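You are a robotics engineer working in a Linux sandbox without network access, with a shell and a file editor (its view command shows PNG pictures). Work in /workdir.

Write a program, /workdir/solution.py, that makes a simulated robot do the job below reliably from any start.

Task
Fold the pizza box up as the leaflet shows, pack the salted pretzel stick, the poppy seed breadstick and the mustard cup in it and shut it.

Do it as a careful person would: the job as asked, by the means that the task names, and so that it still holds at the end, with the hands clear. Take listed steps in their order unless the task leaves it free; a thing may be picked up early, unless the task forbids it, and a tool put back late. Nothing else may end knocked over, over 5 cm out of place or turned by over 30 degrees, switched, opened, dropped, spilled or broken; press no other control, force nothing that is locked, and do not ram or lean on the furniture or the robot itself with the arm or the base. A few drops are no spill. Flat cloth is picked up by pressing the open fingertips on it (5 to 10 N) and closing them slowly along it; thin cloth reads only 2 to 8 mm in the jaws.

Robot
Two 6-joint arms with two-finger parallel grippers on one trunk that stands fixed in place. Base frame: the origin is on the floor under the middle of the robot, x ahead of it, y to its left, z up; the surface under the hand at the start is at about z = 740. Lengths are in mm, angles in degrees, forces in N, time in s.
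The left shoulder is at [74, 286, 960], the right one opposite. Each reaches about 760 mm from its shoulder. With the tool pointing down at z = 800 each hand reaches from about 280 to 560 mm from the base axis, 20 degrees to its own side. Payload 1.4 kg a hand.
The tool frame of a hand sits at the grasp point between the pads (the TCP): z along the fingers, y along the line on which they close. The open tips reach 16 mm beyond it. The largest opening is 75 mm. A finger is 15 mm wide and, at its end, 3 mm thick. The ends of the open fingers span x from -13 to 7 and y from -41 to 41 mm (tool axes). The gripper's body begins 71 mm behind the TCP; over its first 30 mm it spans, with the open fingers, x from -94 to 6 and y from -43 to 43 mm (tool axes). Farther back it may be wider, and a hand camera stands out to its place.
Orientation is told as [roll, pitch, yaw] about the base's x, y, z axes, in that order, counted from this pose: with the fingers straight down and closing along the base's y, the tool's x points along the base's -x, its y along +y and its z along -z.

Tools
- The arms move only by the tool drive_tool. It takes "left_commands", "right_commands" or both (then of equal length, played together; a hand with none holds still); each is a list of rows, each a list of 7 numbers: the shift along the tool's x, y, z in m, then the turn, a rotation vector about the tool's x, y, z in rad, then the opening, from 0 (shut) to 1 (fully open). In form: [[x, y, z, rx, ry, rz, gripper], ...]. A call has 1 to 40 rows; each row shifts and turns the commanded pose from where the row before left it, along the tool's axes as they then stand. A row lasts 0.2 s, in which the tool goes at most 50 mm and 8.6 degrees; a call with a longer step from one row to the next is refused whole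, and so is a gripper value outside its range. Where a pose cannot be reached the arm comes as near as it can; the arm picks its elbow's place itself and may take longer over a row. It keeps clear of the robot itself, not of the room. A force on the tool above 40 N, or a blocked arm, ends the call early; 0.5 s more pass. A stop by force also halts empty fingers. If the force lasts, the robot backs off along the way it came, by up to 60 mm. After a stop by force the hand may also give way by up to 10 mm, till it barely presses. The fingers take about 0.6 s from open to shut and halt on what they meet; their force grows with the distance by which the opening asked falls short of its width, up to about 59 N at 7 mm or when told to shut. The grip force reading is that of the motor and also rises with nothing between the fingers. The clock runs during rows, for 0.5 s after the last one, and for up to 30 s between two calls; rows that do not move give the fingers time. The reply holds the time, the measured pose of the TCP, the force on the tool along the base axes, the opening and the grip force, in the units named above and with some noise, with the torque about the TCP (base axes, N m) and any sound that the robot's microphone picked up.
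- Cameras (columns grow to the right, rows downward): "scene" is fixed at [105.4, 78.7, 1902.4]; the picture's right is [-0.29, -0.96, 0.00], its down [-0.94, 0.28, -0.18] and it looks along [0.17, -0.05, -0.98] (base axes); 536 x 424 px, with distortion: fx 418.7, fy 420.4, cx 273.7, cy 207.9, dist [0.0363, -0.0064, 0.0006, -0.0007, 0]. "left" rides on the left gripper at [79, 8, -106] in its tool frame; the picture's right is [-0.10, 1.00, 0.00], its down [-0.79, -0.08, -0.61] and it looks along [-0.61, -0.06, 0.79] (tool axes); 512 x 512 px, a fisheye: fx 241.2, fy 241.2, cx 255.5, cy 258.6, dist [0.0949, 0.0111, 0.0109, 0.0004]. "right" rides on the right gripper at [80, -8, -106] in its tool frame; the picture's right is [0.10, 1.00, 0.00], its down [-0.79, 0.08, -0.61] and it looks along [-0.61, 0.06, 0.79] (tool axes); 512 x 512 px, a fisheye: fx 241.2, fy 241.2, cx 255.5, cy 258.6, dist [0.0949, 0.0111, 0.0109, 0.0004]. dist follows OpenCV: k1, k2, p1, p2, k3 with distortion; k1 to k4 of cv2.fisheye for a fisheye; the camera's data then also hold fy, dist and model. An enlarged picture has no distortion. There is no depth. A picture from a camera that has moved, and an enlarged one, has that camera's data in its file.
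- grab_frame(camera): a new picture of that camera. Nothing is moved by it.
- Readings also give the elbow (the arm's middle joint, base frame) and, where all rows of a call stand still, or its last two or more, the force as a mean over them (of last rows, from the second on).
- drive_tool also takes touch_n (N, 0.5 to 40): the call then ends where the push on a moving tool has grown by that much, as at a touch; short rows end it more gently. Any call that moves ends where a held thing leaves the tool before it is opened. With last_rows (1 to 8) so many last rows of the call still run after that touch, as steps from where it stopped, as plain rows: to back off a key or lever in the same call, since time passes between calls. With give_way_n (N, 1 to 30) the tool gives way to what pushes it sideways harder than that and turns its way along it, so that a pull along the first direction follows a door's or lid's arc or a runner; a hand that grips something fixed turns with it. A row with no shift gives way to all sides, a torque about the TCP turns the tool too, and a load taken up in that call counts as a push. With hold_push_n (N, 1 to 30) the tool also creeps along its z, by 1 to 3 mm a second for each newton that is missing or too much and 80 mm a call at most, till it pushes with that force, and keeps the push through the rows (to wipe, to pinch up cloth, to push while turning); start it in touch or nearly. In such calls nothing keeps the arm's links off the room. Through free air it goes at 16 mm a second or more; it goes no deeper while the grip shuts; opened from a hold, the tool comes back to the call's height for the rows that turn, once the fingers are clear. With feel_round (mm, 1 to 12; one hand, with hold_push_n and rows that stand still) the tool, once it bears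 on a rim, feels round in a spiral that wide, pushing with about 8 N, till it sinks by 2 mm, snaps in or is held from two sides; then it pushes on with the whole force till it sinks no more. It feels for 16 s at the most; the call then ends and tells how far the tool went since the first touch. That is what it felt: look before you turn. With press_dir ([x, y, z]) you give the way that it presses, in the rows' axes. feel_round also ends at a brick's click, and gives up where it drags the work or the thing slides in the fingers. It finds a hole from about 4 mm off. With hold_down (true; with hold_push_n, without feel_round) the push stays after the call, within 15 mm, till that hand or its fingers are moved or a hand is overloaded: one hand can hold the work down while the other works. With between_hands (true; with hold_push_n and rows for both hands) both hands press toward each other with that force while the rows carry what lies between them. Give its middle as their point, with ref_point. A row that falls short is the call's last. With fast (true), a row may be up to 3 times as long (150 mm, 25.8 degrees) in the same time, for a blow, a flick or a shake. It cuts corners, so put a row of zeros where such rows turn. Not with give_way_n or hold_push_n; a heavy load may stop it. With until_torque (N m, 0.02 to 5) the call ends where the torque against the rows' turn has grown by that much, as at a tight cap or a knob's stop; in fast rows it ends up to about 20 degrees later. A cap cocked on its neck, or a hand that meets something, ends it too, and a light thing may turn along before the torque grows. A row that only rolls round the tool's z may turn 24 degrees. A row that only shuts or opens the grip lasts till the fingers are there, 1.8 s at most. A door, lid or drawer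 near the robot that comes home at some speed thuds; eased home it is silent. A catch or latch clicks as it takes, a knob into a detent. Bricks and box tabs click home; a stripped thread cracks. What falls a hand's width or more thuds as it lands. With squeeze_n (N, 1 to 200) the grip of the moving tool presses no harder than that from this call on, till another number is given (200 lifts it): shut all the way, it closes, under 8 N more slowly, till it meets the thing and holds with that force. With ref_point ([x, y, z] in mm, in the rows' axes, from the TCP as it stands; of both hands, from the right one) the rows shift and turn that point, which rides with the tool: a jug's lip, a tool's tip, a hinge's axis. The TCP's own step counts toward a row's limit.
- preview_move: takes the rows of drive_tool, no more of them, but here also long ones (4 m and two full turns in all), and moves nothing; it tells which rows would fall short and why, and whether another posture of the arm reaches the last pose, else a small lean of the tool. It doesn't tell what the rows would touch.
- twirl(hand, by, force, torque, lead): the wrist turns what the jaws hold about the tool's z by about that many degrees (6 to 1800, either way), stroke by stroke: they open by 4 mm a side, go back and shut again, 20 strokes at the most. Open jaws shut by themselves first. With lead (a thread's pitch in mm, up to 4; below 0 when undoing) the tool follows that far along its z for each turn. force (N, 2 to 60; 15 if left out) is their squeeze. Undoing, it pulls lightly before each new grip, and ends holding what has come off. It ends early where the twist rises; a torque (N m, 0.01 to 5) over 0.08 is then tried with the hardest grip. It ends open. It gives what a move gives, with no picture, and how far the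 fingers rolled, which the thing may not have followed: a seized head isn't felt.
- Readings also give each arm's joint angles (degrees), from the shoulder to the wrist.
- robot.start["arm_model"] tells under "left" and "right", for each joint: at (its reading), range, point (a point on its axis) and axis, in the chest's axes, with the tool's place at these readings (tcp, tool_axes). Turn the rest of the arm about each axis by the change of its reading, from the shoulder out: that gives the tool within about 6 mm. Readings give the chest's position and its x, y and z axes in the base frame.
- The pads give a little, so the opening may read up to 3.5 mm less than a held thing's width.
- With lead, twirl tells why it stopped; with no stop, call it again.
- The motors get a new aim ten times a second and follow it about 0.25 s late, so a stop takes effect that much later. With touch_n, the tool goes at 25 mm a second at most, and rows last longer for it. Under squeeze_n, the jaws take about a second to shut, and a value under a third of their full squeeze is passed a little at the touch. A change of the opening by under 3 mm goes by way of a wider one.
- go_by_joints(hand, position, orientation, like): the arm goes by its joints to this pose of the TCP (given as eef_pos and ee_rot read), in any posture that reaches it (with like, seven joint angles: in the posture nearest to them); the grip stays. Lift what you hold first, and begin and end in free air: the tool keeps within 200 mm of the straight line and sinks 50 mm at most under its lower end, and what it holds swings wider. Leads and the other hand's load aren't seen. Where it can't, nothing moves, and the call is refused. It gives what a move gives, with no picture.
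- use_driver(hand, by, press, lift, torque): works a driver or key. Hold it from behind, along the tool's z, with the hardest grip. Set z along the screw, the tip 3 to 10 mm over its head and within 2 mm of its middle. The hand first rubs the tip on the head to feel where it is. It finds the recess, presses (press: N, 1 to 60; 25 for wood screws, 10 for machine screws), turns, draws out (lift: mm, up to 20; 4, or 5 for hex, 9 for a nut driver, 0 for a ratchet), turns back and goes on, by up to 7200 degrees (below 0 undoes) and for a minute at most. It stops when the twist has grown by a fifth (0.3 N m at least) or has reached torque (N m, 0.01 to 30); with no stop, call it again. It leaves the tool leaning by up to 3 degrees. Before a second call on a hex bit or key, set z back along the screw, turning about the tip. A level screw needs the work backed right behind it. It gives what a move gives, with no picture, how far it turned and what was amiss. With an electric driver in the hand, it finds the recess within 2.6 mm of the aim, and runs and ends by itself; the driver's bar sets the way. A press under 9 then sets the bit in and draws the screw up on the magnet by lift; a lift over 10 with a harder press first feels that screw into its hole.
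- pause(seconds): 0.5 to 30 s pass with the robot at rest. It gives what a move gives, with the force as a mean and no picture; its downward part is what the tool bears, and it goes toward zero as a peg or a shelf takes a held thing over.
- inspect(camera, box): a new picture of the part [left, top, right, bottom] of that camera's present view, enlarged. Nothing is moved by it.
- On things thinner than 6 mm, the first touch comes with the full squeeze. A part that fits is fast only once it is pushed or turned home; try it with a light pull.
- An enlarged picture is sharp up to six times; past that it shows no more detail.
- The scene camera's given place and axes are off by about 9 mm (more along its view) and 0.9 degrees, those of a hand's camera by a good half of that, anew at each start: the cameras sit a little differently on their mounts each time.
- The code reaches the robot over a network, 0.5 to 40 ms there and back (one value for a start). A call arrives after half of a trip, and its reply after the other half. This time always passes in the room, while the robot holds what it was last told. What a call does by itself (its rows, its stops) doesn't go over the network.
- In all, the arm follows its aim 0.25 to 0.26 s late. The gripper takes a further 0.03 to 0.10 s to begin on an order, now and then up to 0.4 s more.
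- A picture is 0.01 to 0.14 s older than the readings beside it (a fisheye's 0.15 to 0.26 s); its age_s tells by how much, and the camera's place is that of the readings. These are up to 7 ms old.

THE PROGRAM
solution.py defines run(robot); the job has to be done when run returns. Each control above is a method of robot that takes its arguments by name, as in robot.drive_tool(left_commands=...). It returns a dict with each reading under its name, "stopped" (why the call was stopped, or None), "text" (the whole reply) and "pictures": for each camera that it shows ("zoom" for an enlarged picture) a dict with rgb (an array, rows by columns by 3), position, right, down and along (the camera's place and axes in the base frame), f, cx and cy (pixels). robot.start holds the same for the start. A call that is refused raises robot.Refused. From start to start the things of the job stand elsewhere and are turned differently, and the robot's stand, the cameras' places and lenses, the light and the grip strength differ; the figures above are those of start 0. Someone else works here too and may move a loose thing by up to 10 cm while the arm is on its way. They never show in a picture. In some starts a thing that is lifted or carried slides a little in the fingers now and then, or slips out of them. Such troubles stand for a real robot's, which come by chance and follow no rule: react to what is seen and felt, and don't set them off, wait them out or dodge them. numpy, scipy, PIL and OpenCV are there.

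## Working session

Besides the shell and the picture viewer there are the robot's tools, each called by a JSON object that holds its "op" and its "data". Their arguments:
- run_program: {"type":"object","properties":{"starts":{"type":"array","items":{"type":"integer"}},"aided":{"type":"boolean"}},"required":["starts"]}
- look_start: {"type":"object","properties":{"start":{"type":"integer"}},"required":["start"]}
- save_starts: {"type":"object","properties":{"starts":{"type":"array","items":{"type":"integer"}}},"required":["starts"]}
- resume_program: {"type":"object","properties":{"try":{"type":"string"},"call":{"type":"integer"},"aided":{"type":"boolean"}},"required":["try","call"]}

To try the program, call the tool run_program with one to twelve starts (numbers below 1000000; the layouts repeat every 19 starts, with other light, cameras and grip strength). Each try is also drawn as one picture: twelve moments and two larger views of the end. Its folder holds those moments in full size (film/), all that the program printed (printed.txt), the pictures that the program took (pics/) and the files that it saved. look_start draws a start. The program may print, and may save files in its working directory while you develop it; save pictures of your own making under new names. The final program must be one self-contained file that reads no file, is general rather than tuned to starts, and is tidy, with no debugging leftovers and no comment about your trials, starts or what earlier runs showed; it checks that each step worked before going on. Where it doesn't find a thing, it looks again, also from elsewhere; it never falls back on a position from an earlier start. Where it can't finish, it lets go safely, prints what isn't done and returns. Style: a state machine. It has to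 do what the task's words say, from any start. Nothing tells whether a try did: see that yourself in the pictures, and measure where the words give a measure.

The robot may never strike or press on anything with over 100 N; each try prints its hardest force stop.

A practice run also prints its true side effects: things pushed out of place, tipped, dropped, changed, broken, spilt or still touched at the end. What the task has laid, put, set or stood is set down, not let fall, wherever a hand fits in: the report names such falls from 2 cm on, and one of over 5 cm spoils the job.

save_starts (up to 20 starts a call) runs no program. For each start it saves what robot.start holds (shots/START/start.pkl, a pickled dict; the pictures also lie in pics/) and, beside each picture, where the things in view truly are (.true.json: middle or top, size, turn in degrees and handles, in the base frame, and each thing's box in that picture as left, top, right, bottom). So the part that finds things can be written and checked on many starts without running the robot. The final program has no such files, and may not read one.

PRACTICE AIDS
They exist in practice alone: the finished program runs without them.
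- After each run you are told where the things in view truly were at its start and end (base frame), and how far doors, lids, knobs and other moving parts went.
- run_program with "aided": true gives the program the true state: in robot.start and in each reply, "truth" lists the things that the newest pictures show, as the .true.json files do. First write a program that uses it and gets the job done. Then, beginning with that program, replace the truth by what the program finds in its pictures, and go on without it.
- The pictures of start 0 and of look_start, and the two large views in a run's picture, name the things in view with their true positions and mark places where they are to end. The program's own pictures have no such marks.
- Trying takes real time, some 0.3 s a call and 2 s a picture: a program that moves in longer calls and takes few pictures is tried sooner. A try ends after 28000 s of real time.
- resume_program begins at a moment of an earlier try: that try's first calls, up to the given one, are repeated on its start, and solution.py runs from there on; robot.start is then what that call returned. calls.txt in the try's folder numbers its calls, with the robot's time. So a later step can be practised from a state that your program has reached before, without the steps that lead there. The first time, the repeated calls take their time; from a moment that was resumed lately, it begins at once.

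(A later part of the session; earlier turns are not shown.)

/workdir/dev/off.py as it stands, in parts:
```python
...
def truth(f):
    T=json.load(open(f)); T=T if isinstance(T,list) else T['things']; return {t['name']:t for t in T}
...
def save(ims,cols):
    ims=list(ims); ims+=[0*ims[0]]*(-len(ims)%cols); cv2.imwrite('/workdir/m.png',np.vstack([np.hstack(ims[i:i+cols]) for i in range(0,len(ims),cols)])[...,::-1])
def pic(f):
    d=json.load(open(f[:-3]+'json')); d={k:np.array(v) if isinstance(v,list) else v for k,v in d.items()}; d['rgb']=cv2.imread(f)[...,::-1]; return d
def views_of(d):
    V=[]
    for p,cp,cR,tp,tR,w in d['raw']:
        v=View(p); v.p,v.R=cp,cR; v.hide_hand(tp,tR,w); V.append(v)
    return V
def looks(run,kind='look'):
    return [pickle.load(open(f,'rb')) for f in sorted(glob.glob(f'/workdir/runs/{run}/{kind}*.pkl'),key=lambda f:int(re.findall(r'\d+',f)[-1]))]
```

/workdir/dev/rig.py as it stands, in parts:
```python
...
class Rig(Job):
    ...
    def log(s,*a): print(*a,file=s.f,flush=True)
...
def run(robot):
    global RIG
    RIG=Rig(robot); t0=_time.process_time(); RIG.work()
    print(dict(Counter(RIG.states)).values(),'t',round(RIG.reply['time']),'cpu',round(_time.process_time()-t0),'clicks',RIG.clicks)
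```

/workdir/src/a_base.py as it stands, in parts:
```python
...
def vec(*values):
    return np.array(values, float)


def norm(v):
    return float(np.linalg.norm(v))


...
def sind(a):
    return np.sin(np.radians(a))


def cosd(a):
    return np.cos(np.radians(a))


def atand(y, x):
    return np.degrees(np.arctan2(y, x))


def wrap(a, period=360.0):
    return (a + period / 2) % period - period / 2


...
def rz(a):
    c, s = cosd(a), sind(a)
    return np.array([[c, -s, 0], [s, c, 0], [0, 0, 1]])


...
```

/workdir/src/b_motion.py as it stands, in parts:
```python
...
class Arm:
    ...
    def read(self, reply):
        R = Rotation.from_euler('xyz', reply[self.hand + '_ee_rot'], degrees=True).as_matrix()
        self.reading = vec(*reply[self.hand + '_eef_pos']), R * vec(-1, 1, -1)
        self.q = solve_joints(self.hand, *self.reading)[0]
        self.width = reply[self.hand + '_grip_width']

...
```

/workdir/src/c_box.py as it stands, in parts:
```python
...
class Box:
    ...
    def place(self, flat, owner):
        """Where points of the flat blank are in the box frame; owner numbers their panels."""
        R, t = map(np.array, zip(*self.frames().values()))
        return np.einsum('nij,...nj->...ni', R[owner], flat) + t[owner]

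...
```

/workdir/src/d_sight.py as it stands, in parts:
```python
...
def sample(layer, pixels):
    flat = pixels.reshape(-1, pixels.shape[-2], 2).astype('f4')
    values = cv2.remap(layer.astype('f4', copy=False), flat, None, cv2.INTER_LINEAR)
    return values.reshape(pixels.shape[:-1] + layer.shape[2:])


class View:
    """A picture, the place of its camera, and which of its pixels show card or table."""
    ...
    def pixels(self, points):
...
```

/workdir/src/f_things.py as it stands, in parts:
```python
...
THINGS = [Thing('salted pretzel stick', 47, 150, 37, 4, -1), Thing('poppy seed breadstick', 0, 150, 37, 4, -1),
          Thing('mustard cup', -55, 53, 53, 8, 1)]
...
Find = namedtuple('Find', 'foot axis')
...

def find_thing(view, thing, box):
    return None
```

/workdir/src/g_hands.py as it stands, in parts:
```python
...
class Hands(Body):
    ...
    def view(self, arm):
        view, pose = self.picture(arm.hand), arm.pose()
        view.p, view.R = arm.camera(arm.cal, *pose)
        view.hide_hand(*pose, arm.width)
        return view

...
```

```bash
cd /workdir && cat dev/off.py dev/ev.py mont.py; ls runs/080_start12 | head -100 | tr '\n' ' '; ls shots/0 shots/0/pics
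```

```text
import sys
exec(''.join(open('/workdir/src/'+f).read() for f in sorted(__import__('os').listdir('/workdir/src')) if f.endswith('.py')))
np.set_printoptions(precision=1,suppress=True,linewidth=200)
def seg(a,b,n=12): return np.linspace(a,b,n)
def hand_points(w):
    P=[]
    for s in (1,-1):
        for x0,x1 in ((6,6),(-4,-77)):
            P+= [seg((x0,s*(w/2+3),16),(x1,s*(w/2+(25 if x1>0 else 12)),-71),20), seg((x0,s*(w/2+1),16),(x1,s*(w/2+1),-71),20)]
        for x in (6,-94): P.append(seg((x,s*43,-71),(x,s*43,-130),6))
        P.append(seg((6,s*43,-71),(-94,s*43,-71)))
    P.append(seg((0,0,-130),(85,0,-115)))
    P.append(np.array([(88+a,b,-112+c) for a in (-18,18) for b in (-20,20) for c in (-18,18)]))
    return np.vstack(P)
def clearance(box,g,names):
    P=box.local(g.p+hand_points(g.opening)@g.R.T); best=1e9
    for n in names:
        R,t=box.frame(n); Q=(P-t)@R; poly=np.array(PANELS[n].outline,np.float32)
        d=np.array([max(0,-cv2.pointPolygonTest(poly,(float(q[0]),float(q[1])),True)) for q in Q])
        best=min(best,np.hypot(d,Q[:,2]).min())
    return best
def trunk(g):
    P=g.p+hand_points(g.opening)@g.R.T
    d=np.hypot(np.maximum(P[:,0]-163,0),np.maximum(abs(P[:,2]-860)-12,0)).min()
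    for s in (1,-1): d=min(d,np.hypot(np.maximum(np.hypot(P[:,0]-60,P[:,1]-300*s)-60,0),np.maximum(P[:,2]-1010,0)).min())
    return d
import pickle,json,glob,time
def truth(f):
    T=json.load(open(f)); T=T if isinstance(T,list) else T['things']; return {t['name']:t for t in T}
def draw(view,box,scale=1):
    im=cv2.resize(np.clip(view.image*np.where(view.seen,1,.5)[...,None],0,255).astype('u1'),None,fx=scale,fy=scale); e=expected_edges(view,box)
    for p,o in zip(e.pixel,e.outer): cv2.circle(im,tuple(int(c) for c in ((p+.5)*scale)),1,(255,0,0) if o else (0,0,255),-1)
    return im
def save(ims,cols):
    ims=list(ims); ims+=[0*ims[0]]*(-len(ims)%cols); cv2.imwrite('/workdir/m.png',np.vstack([np.hstack(ims[i:i+cols]) for i in range(0,len(ims),cols)])[...,::-1])
def pic(f):
    d=json.load(open(f[:-3]+'json')); d={k:np.array(v) if isinstance(v,list) else v for k,v in d.items()}; d['rgb']=cv2.imread(f)[...,::-1]; return d
def views_of(d):
    V=[]
    for p,cp,cR,tp,tR,w in d['raw']:
        v=View(p); v.p,v.R=cp,cR; v.hide_hand(tp,tR,w); V.append(v)
    return V
def looks(run,kind='look'):
    return [pickle.load(open(f,'rb')) for f in sorted(glob.glob(f'/workdir/runs/{run}/{kind}*.pkl'),key=lambda f:int(re.findall(r'\d+',f)[-1]))]
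# offline check of track() on saved looks: ev.py run...
exec(open('/workdir/dev/off.py').read())
SHORT={'near side':'ns','far side':'fs','front wall':'fw','wall top':'top','inner wall':'in','back wall':'bw','lid':'lid','flap':'flap','near wing':'nW','far wing':'fW','far front ear':'ffe','near front ear':'nfe','far back ear':'fbe','near back ear':'nbe'}
for run_ in sys.argv[1:]:
    off=None; last=None
    for d in looks(run_):
        V=views_of(d); p=Box(*d['prior']); t0=time.time()
        if last and 'CHAIN' in __import__('os').environ: p=p.folded({k:v for k,v in last.angles.items() if k not in d['unsure']})
        b=track(p,V,d['unsure']); t=d['true']
        if not b: print(d['n'],'LOST'); continue
        last=b
        if not t: continue
        e=b.pose-t[:3]; e[2]=wrap(e[2]); off=e.copy() if off is None else off; e-=off
        bad=''.join(' %s%+.0f(%.0f)'%(SHORT[k],b.angles[k]-v,v) for k,v in t[3].items() if abs(b.angles[k]-v)>(3 if k in d['unsure'] else 8))
        if bad or abs(e*(1,1,2)).max()>2.5: print(run_,d['n'],e,'%.2f'%agreement(b,V),[SHORT[k] for k in d['unsure']],bad,'%.1fs'%(time.time()-t0))
import sys
from PIL import Image, ImageDraw
# usage: mont.py cols scale files...
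cols=int(sys.argv[1]); sc=float(sys.argv[2]); fs=sys.argv[3:]
ims=[Image.open(f).convert('RGB') for f in fs]
ims=[i.resize((int(i.width*sc),int(i.height*sc)),Image.LANCZOS) for i in ims]
w=max(i.width for i in ims);h=max(i.height for i in ims)
W=Image.new('RGB',(w*cols,h*((len(ims)+cols-1)//cols)))
for k,i in enumerate(ims):
    ImageDraw.Draw(i).text((2,2),fs[k].split('/')[-1][:-4],fill=(255,0,0))
    W.paste(i,((k%cols)*w,(k//cols)*h))
W.save('m.png')
calls.txt film film.png log.txt look103.pkl look107.pkl look123.pkl look138.pkl look142.pkl look158.pkl look162.pkl look178.pkl look183.pkl look198.pkl look229.pkl look260.pkl look265.pkl look285.pkl look289.pkl look312.pkl look316.pkl look397.pkl look402.pkl look427.pkl look433.pkl look450.pkl look465.pkl look473.pkl look488.pkl look497.pkl look524.pkl look551.pkl look580.pkl look596.pkl look622.pkl look636.pkl look662.pkl look674.pkl look700.pkl look83.pkl look87.pkl pics printed.txt room.png s118.hex s133.hex s153.hex s173.hex s178.hex s193.hex s224.hex s255.hex s260.hex s280.hex s307.hex s392.hex s397.hex s423.hex s427.hex s444.hex s459.hex s467.hex s482.hex s492.hex s519.hex s546.hex s575.hex s617.hex s657.hex s695.hex s78.hex s98.hex solution.py thing502.pkl thing505.pkl thing514.pkl thing519.pkl thing529.pkl thing532.pkl thing541.pkl thing546.pkl thing556.pkl thing559.pkl thing568.pkl thing573.pkl shots/0:
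pics
start.pkl

shots/0/pics:
000_left.json
000_left.png
000_left.true.json
000_right.json
000_right.png
000_right.true.json
000_scene.json
000_scene.png
000_scene.true.json
```

```bash
cd /workdir && grep -n -A60 "== pack" runs/080_start12/log.txt | head -90 | cut -c1-220; nproc
```

```text
191:== pack 492 t=600
192- look 497 [379.8 -59.7  -4.3] ERR [-2.7  6.   0.8] | 
193- thing 502 salted  None ([316.0, -386.0, 766.0], 55.0, 0)
194- thing 505 salted  None ([316.0, -386.0, 766.0], 55.0, 0)
195-   507 pick_up  r(-39 -325 15) F(-0 0 1) w58.5 
196-   509 pick_up  r(-40 -325 13) F(-0 0 3) w30.8 
197-   511 pick_up  r(-36 -326 96) F(-0 -0 -0) w30.8 
198-   513 put_down  r(44 -1 83) F(-0 0 2) w30.8 
199- thing 514 salted  None ([430.0, -71.0, 836.0], 84.0, 4)
200-   516 put_down  r(43 -0 5) F(0 -0 1) w30.8 
201-   518 put_down  r(46 1 86) F(-0 -0 1) w46.7 
202- thing 519 salted  None ([429.0, -71.0, 757.0], 84.0, 0)
203:== pack 519 t=625
204- look 524 [379.6 -59.7  -4.4] ERR [-2.9  6.   0.7] | 
205- thing 529 poppy s None ([372.0, -429.0, 766.0], 50.0, 0)
206- thing 532 poppy s None ([372.0, -429.0, 766.0], 50.0, 0)
207-   534 pick_up  r(21 -363 14) F(-0 0 1) w59.1 
208-   536 pick_up  r(20 -364 13) F(-0 1 2) w30.2 
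209-   538 pick_up  r(24 -363 95) F(-0 0 1) w26.0 
210-   540 put_down  r(-3 -2 83) F(-0 0 3) w25.6 
211- thing 541 poppy s None ([383.0, -64.0, 832.0], 84.0, 12)
212-   543 put_down  r(-4 -3 7) F(0 0 1) w25.5 
213-   545 put_down  r(-1 0 86) F(-0 -0 1) w46.5 
214- thing 546 poppy s None ([384.0, -66.0, 757.0], 84.0, 0)
215:== pack 546 t=653
216- look 551 [379.7 -59.9  -4.4] ERR [-2.8  5.9  0.7] | 
217- thing 556 mustard None ([230.0, 421.0, 755.0], 170.0, 0)
218- thing 559 mustard None ([230.0, 421.0, 755.0], 170.0, 0)
219-   561 pick_up  l(-201 468 4) F(0 -0 2) w75.0 
220-   563 pick_up  l(-201 467 3) F(0 0 3) w50.5 
221-   565 pick_up  l(-199 470 85) F(0 -0 -0) w50.5 
222-   567 put_down  l(-56 1 86) F(0 -0 -0) w50.5 
223- thing 568 mustard None ([334.0, -64.0, 839.0], 150.0, 1)
224-   570 put_down  l(-59 0 5) F(0 0 0) w50.5 
225-   572 put_down  l(-56 -2 87) F(0 0 -0) w62.5 
226- thing 573 mustard None ([332.0, -64.0, 758.0], 150.0, 0)
227-   575 put_down  l(-0 200 142) F(0 -0 -0) w62.5 
228:== pack 575 t=686
229-== shut 575 t=686
230- look 580 [379.7 -58.5  -4.3] ERR [-2.8  7.3  0.8] | 
231-   582 hold  r(-11 -120 11) F(0 0 0) w0.0 
232-   584 lower_lid  l(-1 311 55) F(-0 -0 0) w0.0 
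233-   586 lower_lid  l(-3 240 166) F(-1 0 0) w0.0 lid=3
234-   588 lower_lid  l(-2 119 206) F(-1 2 1) w0.0 lid=9
235-   590 lower_lid  l(-1 34 169) F(-1 1 -0) w0.0 lid=33 bw=90
236-   592 lower_lid  l(-3 -1 98) F(-1 2 1) w0.0 lid=68
237-   594 release  r(-9 -160 57) F(0 2 -1) w0.0 
238- look 596 [380.7 -59.5  -5. ] bw=78 lid=66 ERR [-1.6  5.5  0.3] lid-3 bw-13 | 
239-   598 tuck_flap  r(-3 -80 103) F(0 0 1) w46.0 lid=71
240-   600 release  l(-3 -3 123) F(-0 1 0) w0.0 
241-   602 hold  l(-1 96 57) F(0 -0 -9) w0.0 flap=66 lid=84 bw=88
242-   604 tuck_flap  r(-0 -65 107) F(-0 0 0) w39.0 
243-   606 tuck_flap  r(-2 -61 100) F(-0 0 1) w33.8 
244-   608 tuck_flap  r(-2 -64 83) F(0 0 -1) w33.8 flap=47 lid=87 fbe=96
245-   610 tuck_flap  r(-2 -64 80) F(0 2 -4) w34.6 in=96 flap=32 lid=89 fbe=93
246-   612 tuck_flap  r(2 -96 58) F(-0 0 -11) w31.5 flap=8 lid=91
247-   615 release  r(2 -97 132) F(-0 0 1) w31.7 top=84 flap=21
248-   617 release  l(1 93 133) F(0 0 -1) w0.0 flap=26 lid=71 nbe=89 bw=85 fbe=89
249-== shut 617 t=735
250- look 622 [380.6 -58.2  -4.3] bw=67 lid=76 flap=27 ERR [-1.4  7.   0.7] lid+16 bw-15 | flap=28 lid=61
251-   624 hold  r(-11 -120 11) F(0 0 1) w0.0 
252-   626 lower_lid  l(-4 6 120) F(-1 2 2) w0.0 lid=66
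253-   628 lower_lid  l(-5 3 111) F(-1 2 2) w0.0 lid=69
254-   630 lower_lid  l(-4 1 102) F(-1 2 2) w0.0 lid=72
255-   632 lower_lid  l(-3 1 97) F(-1 1 0) w0.0 lid=74
256-   632 lower_lid  l(-3 1 97) F(-1 1 0) w0.0 
257-   634 release  r(-11 -159 57) F(-0 0 -0) w0.0 
258- look 636 [375.6 -58.   -2.3] bw=38 lid=59 ERR [-6.4  7.2  2.8] lid-16 bw-48 | 
259-   638 tuck_flap  r(-2 -88 97) F(0 0 1) w52.1 lid=80
260-   640 release  l(-3 -2 123) F(-1 1 1) w0.0 
261-   642 hold  l(-1 94 56) F(-0 1 -8) w0.0 lid=90 bw=87
262-   644 tuck_flap  r(1 -51 112) F(-0 1 -1) w39.1 
263-   646 tuck_flap  r(-4 -50 102) F(-0 0 1) w34.0 
264-   648 tuck_flap  r(-4 -56 85) F(-0 1 -1) w34.0 
265-   650 tuck_flap  r(-5 -57 78) F(0 1 -1) w35.0 flap=26
266-   652 tuck_flap  r(0 -93 58) F(-0 -0 -11) w31.7 flap=9
267-   655 release  r(-1 -95 133) F(-0 0 1) w31.7 flap=19
268-   657 release  l(-2 93 132) F(-0 0 -0) w0.0 flap=27 lid=71 bw=85
269-== shut 657 t=782
270- look 662 [380.8 -57.7  -4.1] bw=67 lid=77 flap=3 ERR [-1.2  7.5  0.9] flap-25 lid+15 bw-15 | lid=61
271-   664 hold  r(-11 -122 12) F(0 1 -1) w0.0 
272-   666 lower_lid  l(-3 7 121) F(-0 1 1) w0.0 lid=65
273-   668 lower_lid  l(-4 2 108) F(-1 2 1) w0.0 lid=70
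274-   670 lower_lid  l(-4 -0 96) F(-1 2 2) w0.0 lid=75
275-   670 lower_lid  l(-4 -0 96) F(-1 2 2) w0.0 
276-   670 lower_lid  l(-4 -0 96) F(-1 2 2) w0.0 
277-   672 release  r(-9 -163 57) F(-0 2 -2) w0.0 
278- look 674 [374.4 -57.1  -1.4] bw=35 lid=71 ERR [-7.6  7.9  3.5] lid-4 bw-51 | 
279-   676 tuck_flap  r(-2 -89 95) F(0 0 2) w51.9 lid=81
280-   678 release  l(-3 -3 123) F(-0 1 1) w0.0 
2
```

```bash
cd /workdir && cat > /tmp/t1.py <<'E'
exec(open('/workdir/dev/off.py').read())
L=looks('080_start12','thing')
ims=[]
for d in L:
    v=views_of(d)[0]
    ims.append(cv2.resize(d['raw'][0][0]['rgb'],None,fx=.75,fy=.75,interpolation=cv2.INTER_AREA))
save(ims,4)
T=truth('/workdir/shots/0/pics/000_scene.true.json')
for k,v in T.items():
    if 'pizza' not in k: print(v)
E
python3 /tmp/t1.py
```

```text
{'name': 'salted pretzel stick', 'centre': [489.0, -443.0, 766.0], 'size': [150.0, 37.0, 29.0], 'yaw': -85.0, 'tilt': 0, 'foot_top_z': [752.0, 781.0], 'box': [382, 86, 432, 112]}
{'name': 'poppy seed breadstick', 'centre': [420.0, -447.0, 766.0], 'size': [150.0, 37.0, 28.0], 'yaw': -90.0, 'tilt': 0, 'foot_top_z': [752.0, 780.0], 'box': [391, 110, 443, 132]}
{'name': 'mustard cup', 'centre': [282.0, 421.0, 755.0], 'size': [53.0, 53.0, 30.0], 'yaw': -100.0, 'tilt': 0, 'foot_top_z': [740.0, 770.0], 'box': [121, 247, 143, 267]}
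{'name': 'white serving board', 'centre': [454.0, -445.0, 746.0], 'size': [135.0, 200.0, 12.0], 'yaw': -177.0, 'tilt': 0, 'foot_top_z': [740.0, 752.0], 'box': [369, 80, 452, 145]}
```

View /workdir/m.png

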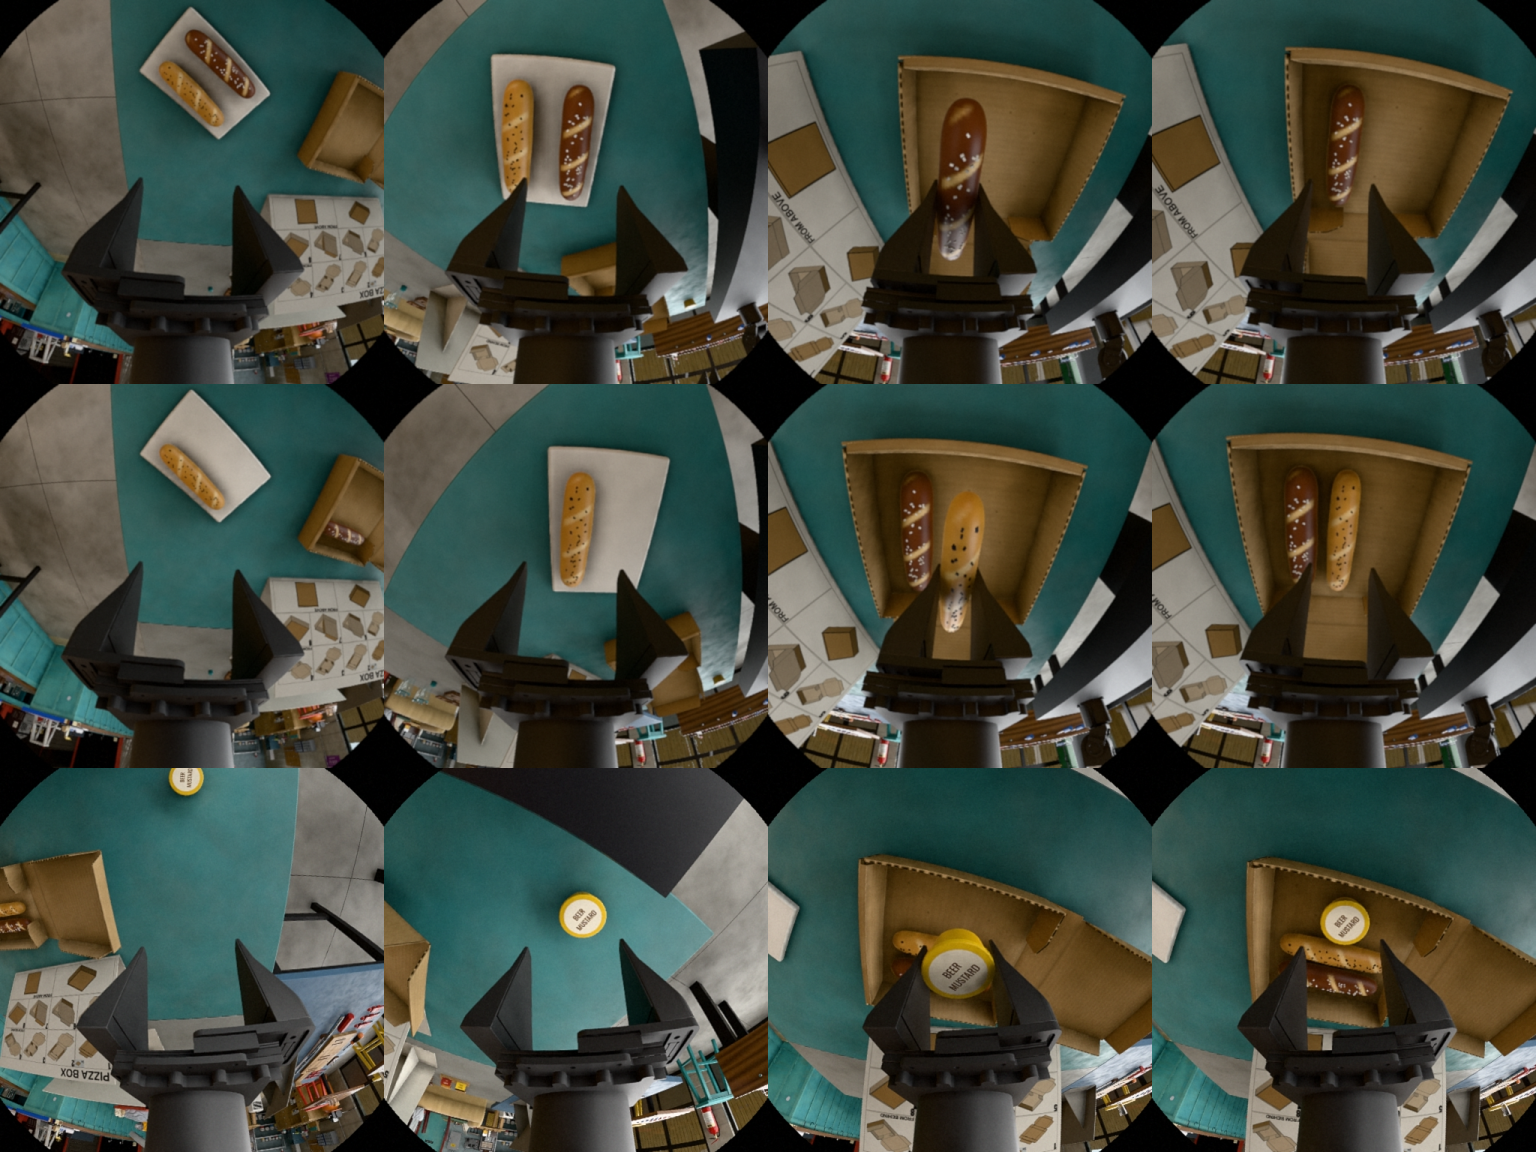

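```bash
cd /workdir && cat > /tmp/t1.py <<'E'
exec(open('/workdir/dev/off.py').read())
L=looks('080_start12','thing')
ims=[]
def tv(v,c,h=120):
    g=np.moveaxis(np.mgrid[-h:h,-h:h,0:1][...,0],0,-1)+c
    return v.pixels(g)
for i,name in ((0,'poppy seed breadstick'),(1,'poppy seed breadstick'),(6,'poppy seed breadstick'),(7,'poppy seed breadstick'),(10,'mustard cup'),(11,'poppy seed breadstick')):
    d=L[i]; v=views_of(d)[0]; px=tv(v,vec(*d['truth'][name]['centre']))
    col=lambda a,lo,hi: cv2.applyColorMap(np.uint8(np.clip((sample(a,px)-lo)/(hi-lo),0,1)*255),cv2.COLORMAP_TURBO)[...,::-1]
    ims.append(np.vstack([np.uint8(sample(v.image*v.seen[...,None],px)),col(v.redness,0,1),col(v.yellowness,0,2),col(v.redness-.5*v.yellowness,-.5,.5)]))
save(ims,6)
E
python3 /tmp/t1.py
```

```text
(no output)
```

View /workdir/m.png

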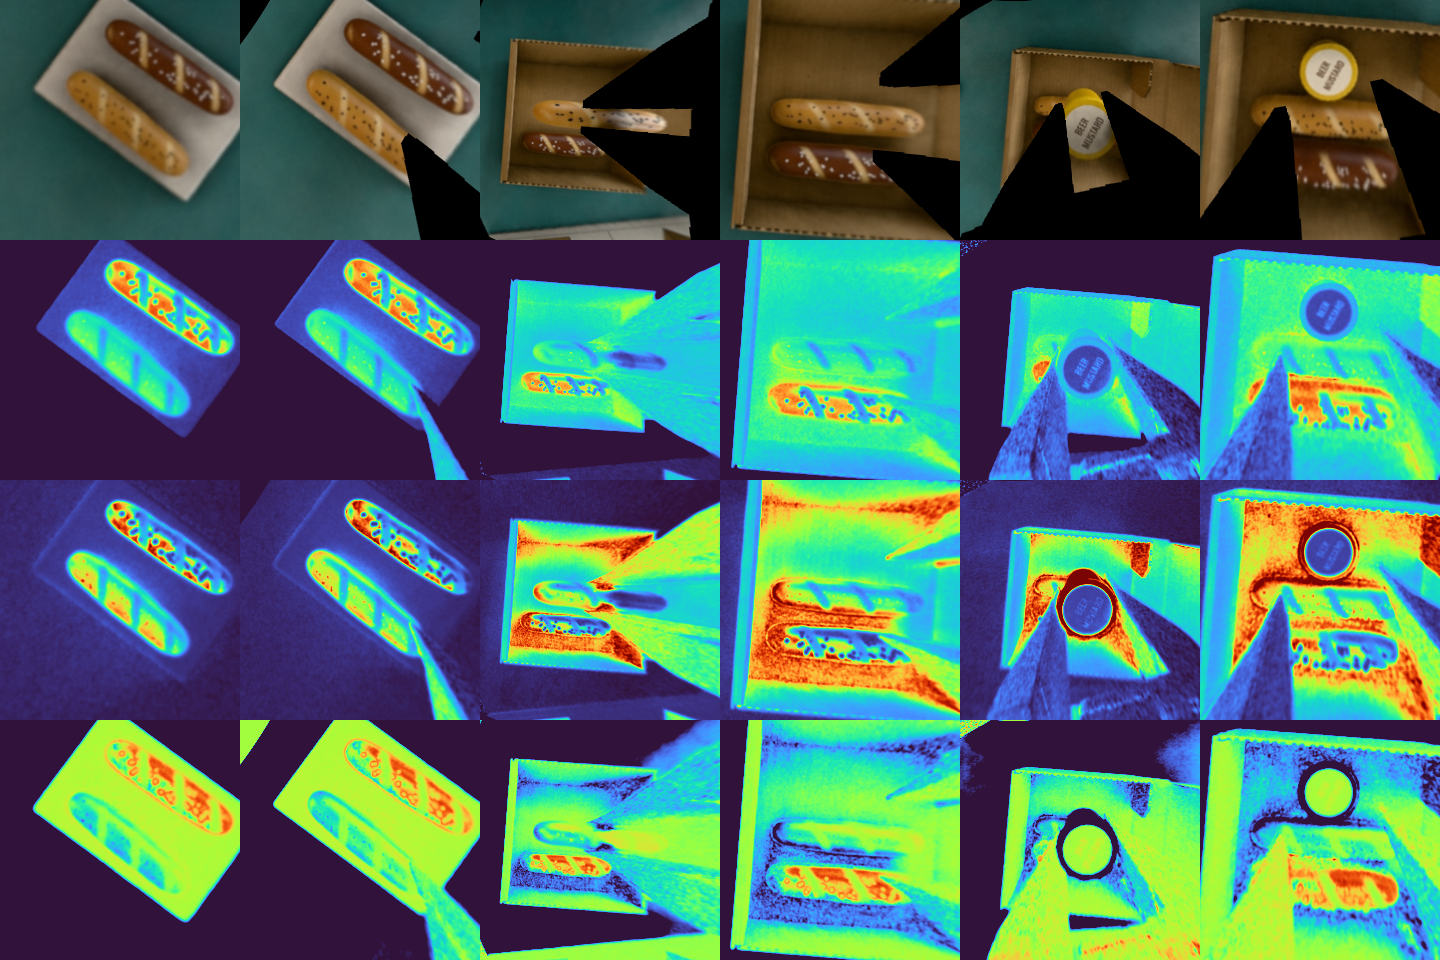

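```bash
cd /workdir && python3 - <<'E'
s=open('src/f_things.py').read()
s=s[:s.index('def find_thing')]+'''def capsule(thing, yaw, reach=100):
    """Around a thing's middle: each cell's distance outside its outline, and whether it lies beside its flanks."""
    along, across, _ = np.einsum('ij,i...->j...', rz(yaw), np.mgrid[-reach:reach + 1:2, -reach:reach + 1:2, 0:1][..., 0])
    beyond = np.maximum(abs(along) - (thing.length - thing.width) / 2, 0)
    return np.hypot(beyond, across) - thing.width / 2, beyond == 0


def mean_over(layer, cells):
    return cv2.filter2D(np.float32(layer), -1, np.float32(cells / cells.sum()), borderType=cv2.BORDER_CONSTANT)


def rate_sticks(view, pixels, thing):
    """For each heading, how well a stick of this kind would explain the picture at each place."""
    seen = cv2.erode(sample(view.seen, pixels), np.ones((5, 5)))
    crust = sample(view.card, pixels)
    brown = sample(view.redness - .5 * np.clip(view.yellowness, .3, .9) > .12, pixels) * seen
    slopes = np.gradient(cv2.GaussianBlur(np.log(sample(view.image, pixels) + 15), (0, 0), .8), axis=(0, 1))

    def edge(yaw):
        return np.minimum(np.linalg.norm(slopes[0] * cosd(yaw) + slopes[1] * sind(yaw), axis=2) / .2, 1) * seen + .5 * (1 - seen)

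    for yaw in range(0, 180, 3):
        distance, beside = capsule(thing, yaw)
        outline, inside = abs(distance) < 1.5, distance < -3
        score = .6 * mean_over(edge(yaw + 90), outline & beside) + .4 * mean_over(edge(yaw), outline & ~beside)
        score += mean_over(crust - seen, inside) - .2 * mean_over(crust, abs(distance - 7) < 4)
        yield yaw, score * ((mean_over(brown, inside) > .15) == ('pretzel' in thing.name))


def rate_cups(view, pixels, thing):
    """How well a white label in a yellow ring would explain the picture at each place."""
    yellow = sample(view.seen & (view.yellowness - 2.5 * abs(view.redness - .05) > .25), pixels)
    white = sample(view.seen & (abs(view.redness) < .2) & (abs(view.yellowness) < .4), pixels)
    distance, _ = capsule(thing, 0, 40)
    yield 0, np.minimum(mean_over(cv2.dilate(yellow, np.ones((3, 3))), abs(distance + 2.5) < 1.5), mean_over(white, distance < -8)) \\
        + .2 * (mean_over(yellow, abs(distance + 2.5) < 2) - mean_over(yellow + white, abs(distance - 5) < 3) - 1)


def find_thing(view, thing, level):
    """Where a view shows a thing that stands at about this level, and how sure that is."""
    grid = np.moveaxis(np.mgrid[-340:340:2, -340:340:2, 0:1][..., 0], 0, -1) + vec(*view.p[:2], level)
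    long = thing.length > thing.width
    rates = (rate_sticks if long else rate_cups)(view, view.pixels(grid + (14 if long else 30) * Z), thing)
    score, cell, yaw = max((score.max(), score.argmax(), yaw) for yaw, score in rates)
    return Find(grid.reshape(-1, 3)[cell], rz(yaw) @ X), score
'''
open('src/f_things.py','w').write(s)
E
cat > dev/th.py <<'E'
# offline check of find_thing: th.py run... | shots
exec(open('/workdir/dev/off.py').read())
def test(tag,v,T,only=None):
    out=tag
    for t in THINGS:
        c=T.get(t.name); lv=c['foot_top_z'][0] if c else 746
        if c and c['tilt']>2: lv=c['centre'][2]-14.5
        f,s=find_thing(v,t,lv)[:2]
        if c and norm(f.foot[:2]-c['centre'][:2])<45:
            e=(f.foot-c['centre'])*(1,1,0); out+=' | %s %.2f (%3.0f %3.0f %3.0f)'%(t.name[:3],s,*e[:2],wrap(atand(f.axis[1],f.axis[0])-c['yaw'],180)*(t.length>60))
        else: out+=' | --- %.2f  @%4.0f %4.0f  '%(s,*f.foot[:2])
    print(out)
for a in sys.argv[1:]:
    if a=='shots':
        for i in range(19):
            for h in 'right',:
                f=f'/workdir/shots/{i}/pics/000_{h}.png'; test('%2d%s'%(i,h[0]),View(pic(f)),truth(f[:-3]+'true.json'))
    else:
        for d in looks(a,'thing'): test('%d %s'%(d['n'],d['name'][:3]),views_of(d)[0],d['truth'])
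E
time python3 dev/th.py 080_start12 shots
```

```text
502 sal | sal 0.80 (  3   7   2) | pop 0.79 (  3   8   1) | --- 0.15  @ 385 -445  
505 sal | sal 0.72 (  2   5  -1) | pop 0.83 (  2   8   1) | --- 0.12  @ 368 -461  
514 sal | sal 0.69 ( 13 -19  -9) | --- 0.73  @ 467   64   | --- -0.02  @ 281   68  
519 sal | --- 0.49  @ 467  -29   | --- 0.67  @ 583   99   | --- 0.02  @ 437  -17  
529 pop | sal 0.37 ( -7 -41 -90) | pop 0.75 (  4   7   1) | --- 0.14  @ 386 -446  
532 pop | --- 0.00  @ -16 -840   | pop 0.74 (  4   7   1) | --- 0.19  @ 358 -476  
541 pop | --- 0.58  @ 390  -30   | --- 0.77  @ 434  -90   | --- 0.13  @ 552  116  
546 pop | --- 0.59  @ 459  -13   | --- 0.66  @ 453    9   | --- 0.00  @ 493   -3  
556 mus | --- -0.00  @ -20   87   | --- 0.53  @ 600  571   | mus 0.72 ( -4   6   0)
559 mus | --- 0.00  @-184   37   | --- 0.58  @ 358  185   | mus 0.99 ( -8   6   0)
568 mus | --- 0.00  @ -93 -413   | --- 0.67  @ 421 -143   | mus 0.58 ( -3   5   0)
573 mus | --- 0.65  @ 436    4   | pop 0.74 ( -4   6   3) | mus 0.82 ( -4   6   0)
 0r | --- -0.00  @-216 -863   | --- 0.62  @   2 -209   | --- 0.23  @ 392 -385  
 1r | --- 0.70  @ 145 -400   | pop 0.74 (  7 -30  -7) | --- 0.24  @ 443 -206  
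 2r | sal 0.78 ( -4 -18   4) | pop 0.74 (  8 -24   3) | --- 0.09  @ 452  -74  
 3r | sal 0.81 (-14   7  -3) | pop 0.71 (-10   7  -4) | --- 0.01  @ 303 -436  
 4r | sal 0.41 ( 11 -13  -4) | --- 0.52  @ -48 -472   | --- 0.30  @ 380 -382  
 5r | sal 0.43 (-30  15  -4) | --- 0.59  @  -6 -180   | --- 0.08  @ 464 -380  
 6r | sal 0.70 ( 20  -7   2) | --- 0.59  @ 107 -437   | --- 0.05  @ 465  -39  
 7r | sal 0.84 ( -8   0   2) | pop 0.77 ( -8  -1   1) | --- 0.31  @ 411 -193  
 8r | --- 0.27  @ 405 -409   | --- 0.55  @  93 -373   | --- 0.37  @ 151 -417  
 9r | sal 0.77 (-14   3   7) | --- 0.71  @  11 -252   | --- 0.39  @ 405 -392  
10r | --- 0.38  @ 480 -359   | --- 0.73  @  74 -405   | --- 0.30  @ 398 -339  
11r | sal 0.83 ( 20   1   5) | --- 0.69  @ 119 -208   | --- 0.32  @ 491  -70  
12r | sal 0.79 ( 16 -10   8) | pop 0.71 ( 26 -11   4) | --- 0.31  @ 472 -118  
13r | sal 0.35 (-42  -2  -1) | --- 0.57  @ -12 -241   | --- 0.29  @  10 -421  
14r | sal 0.82 (-18   4  -5) | pop 0.67 (-16  -1  -6) | --- 0.31  @ 480 -106  
15r | sal 0.72 ( -1  19   0) | --- 0.50  @  22   59   | --- 0.24  @ 510   23  
16r | --- 0.08  @ 468 -354   | --- 0.72  @ 536   -4   | --- 0.23  @ 492  -18  
17r | sal 0.43 (-31  19  28) | --- 0.55  @  46 -491   | --- 0.29  @ 478  -43  
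18r | sal 0.51 (  2  13  -1) | --- 0.74  @ 156  -95   | --- 0.31  @ 206 -187  
real	1m33.512s
user	1m33.082s
sys	0m0.421s
```

```bash
cd /workdir && cat > /tmp/t1.py <<'E'
exec(open('/workdir/dev/off.py').read())
L=looks('080_start12','thing')
ims=[]
def disc(n): return cv2.getStructuringElement(cv2.MORPH_ELLIPSE,(n,n))
def tv(v,c,h=180):
    g=np.moveaxis(np.mgrid[-h:h:2,-h:h:2,0:1][...,0],0,-1)+c
    return v.pixels(g)
P='poppy seed breadstick'; S='salted pretzel stick'
V=[(views_of(L[i])[0],L[i]['truth'][n]['centre']) for i,n in ((0,P),(2,S),(3,S),(6,P),(7,P),(11,P))]
V+=[(View(pic(f'/workdir/shots/{i}/pics/000_right.png')),truth(f'/workdir/shots/{i}/pics/000_right.true.json')[P]['centre']) for i in (9,11)]
for v,c in V:
    px=tv(v,vec(*c))
    col=lambda a,lo,hi: cv2.applyColorMap(np.uint8(np.clip((a-lo)/(hi-lo),0,1)*255),cv2.COLORMAP_TURBO)[...,::-1]
    crust=sample(v.card,px); light=sample(np.log(v.image[...,0]/15+1)*v.card,px)
    top=cv2.morphologyEx(light,cv2.MORPH_TOPHAT,disc(25))
    brown=sample(v.seen&(v.redness-.5*np.clip(v.yellowness,.3,.9)>.12),px)
    g=cv2.GaussianBlur(sample(np.log(v.image[...,1]+15),px),(0,0),.7); a,b=np.gradient(g); (aa,ab),(_,bb)=np.gradient(a),np.gradient(b)
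    blob=np.sqrt(np.maximum(aa*bb-ab*ab,0))*sample(v.seen,px)
    ims.append(np.vstack([np.uint8(sample(v.image*v.seen[...,None],px)),col(top,0,1),col(brown,0,1),col(blob,0,.06)]))
save(ims,8)
E
python3 /tmp/t1.py
```

```text
(no output)
```

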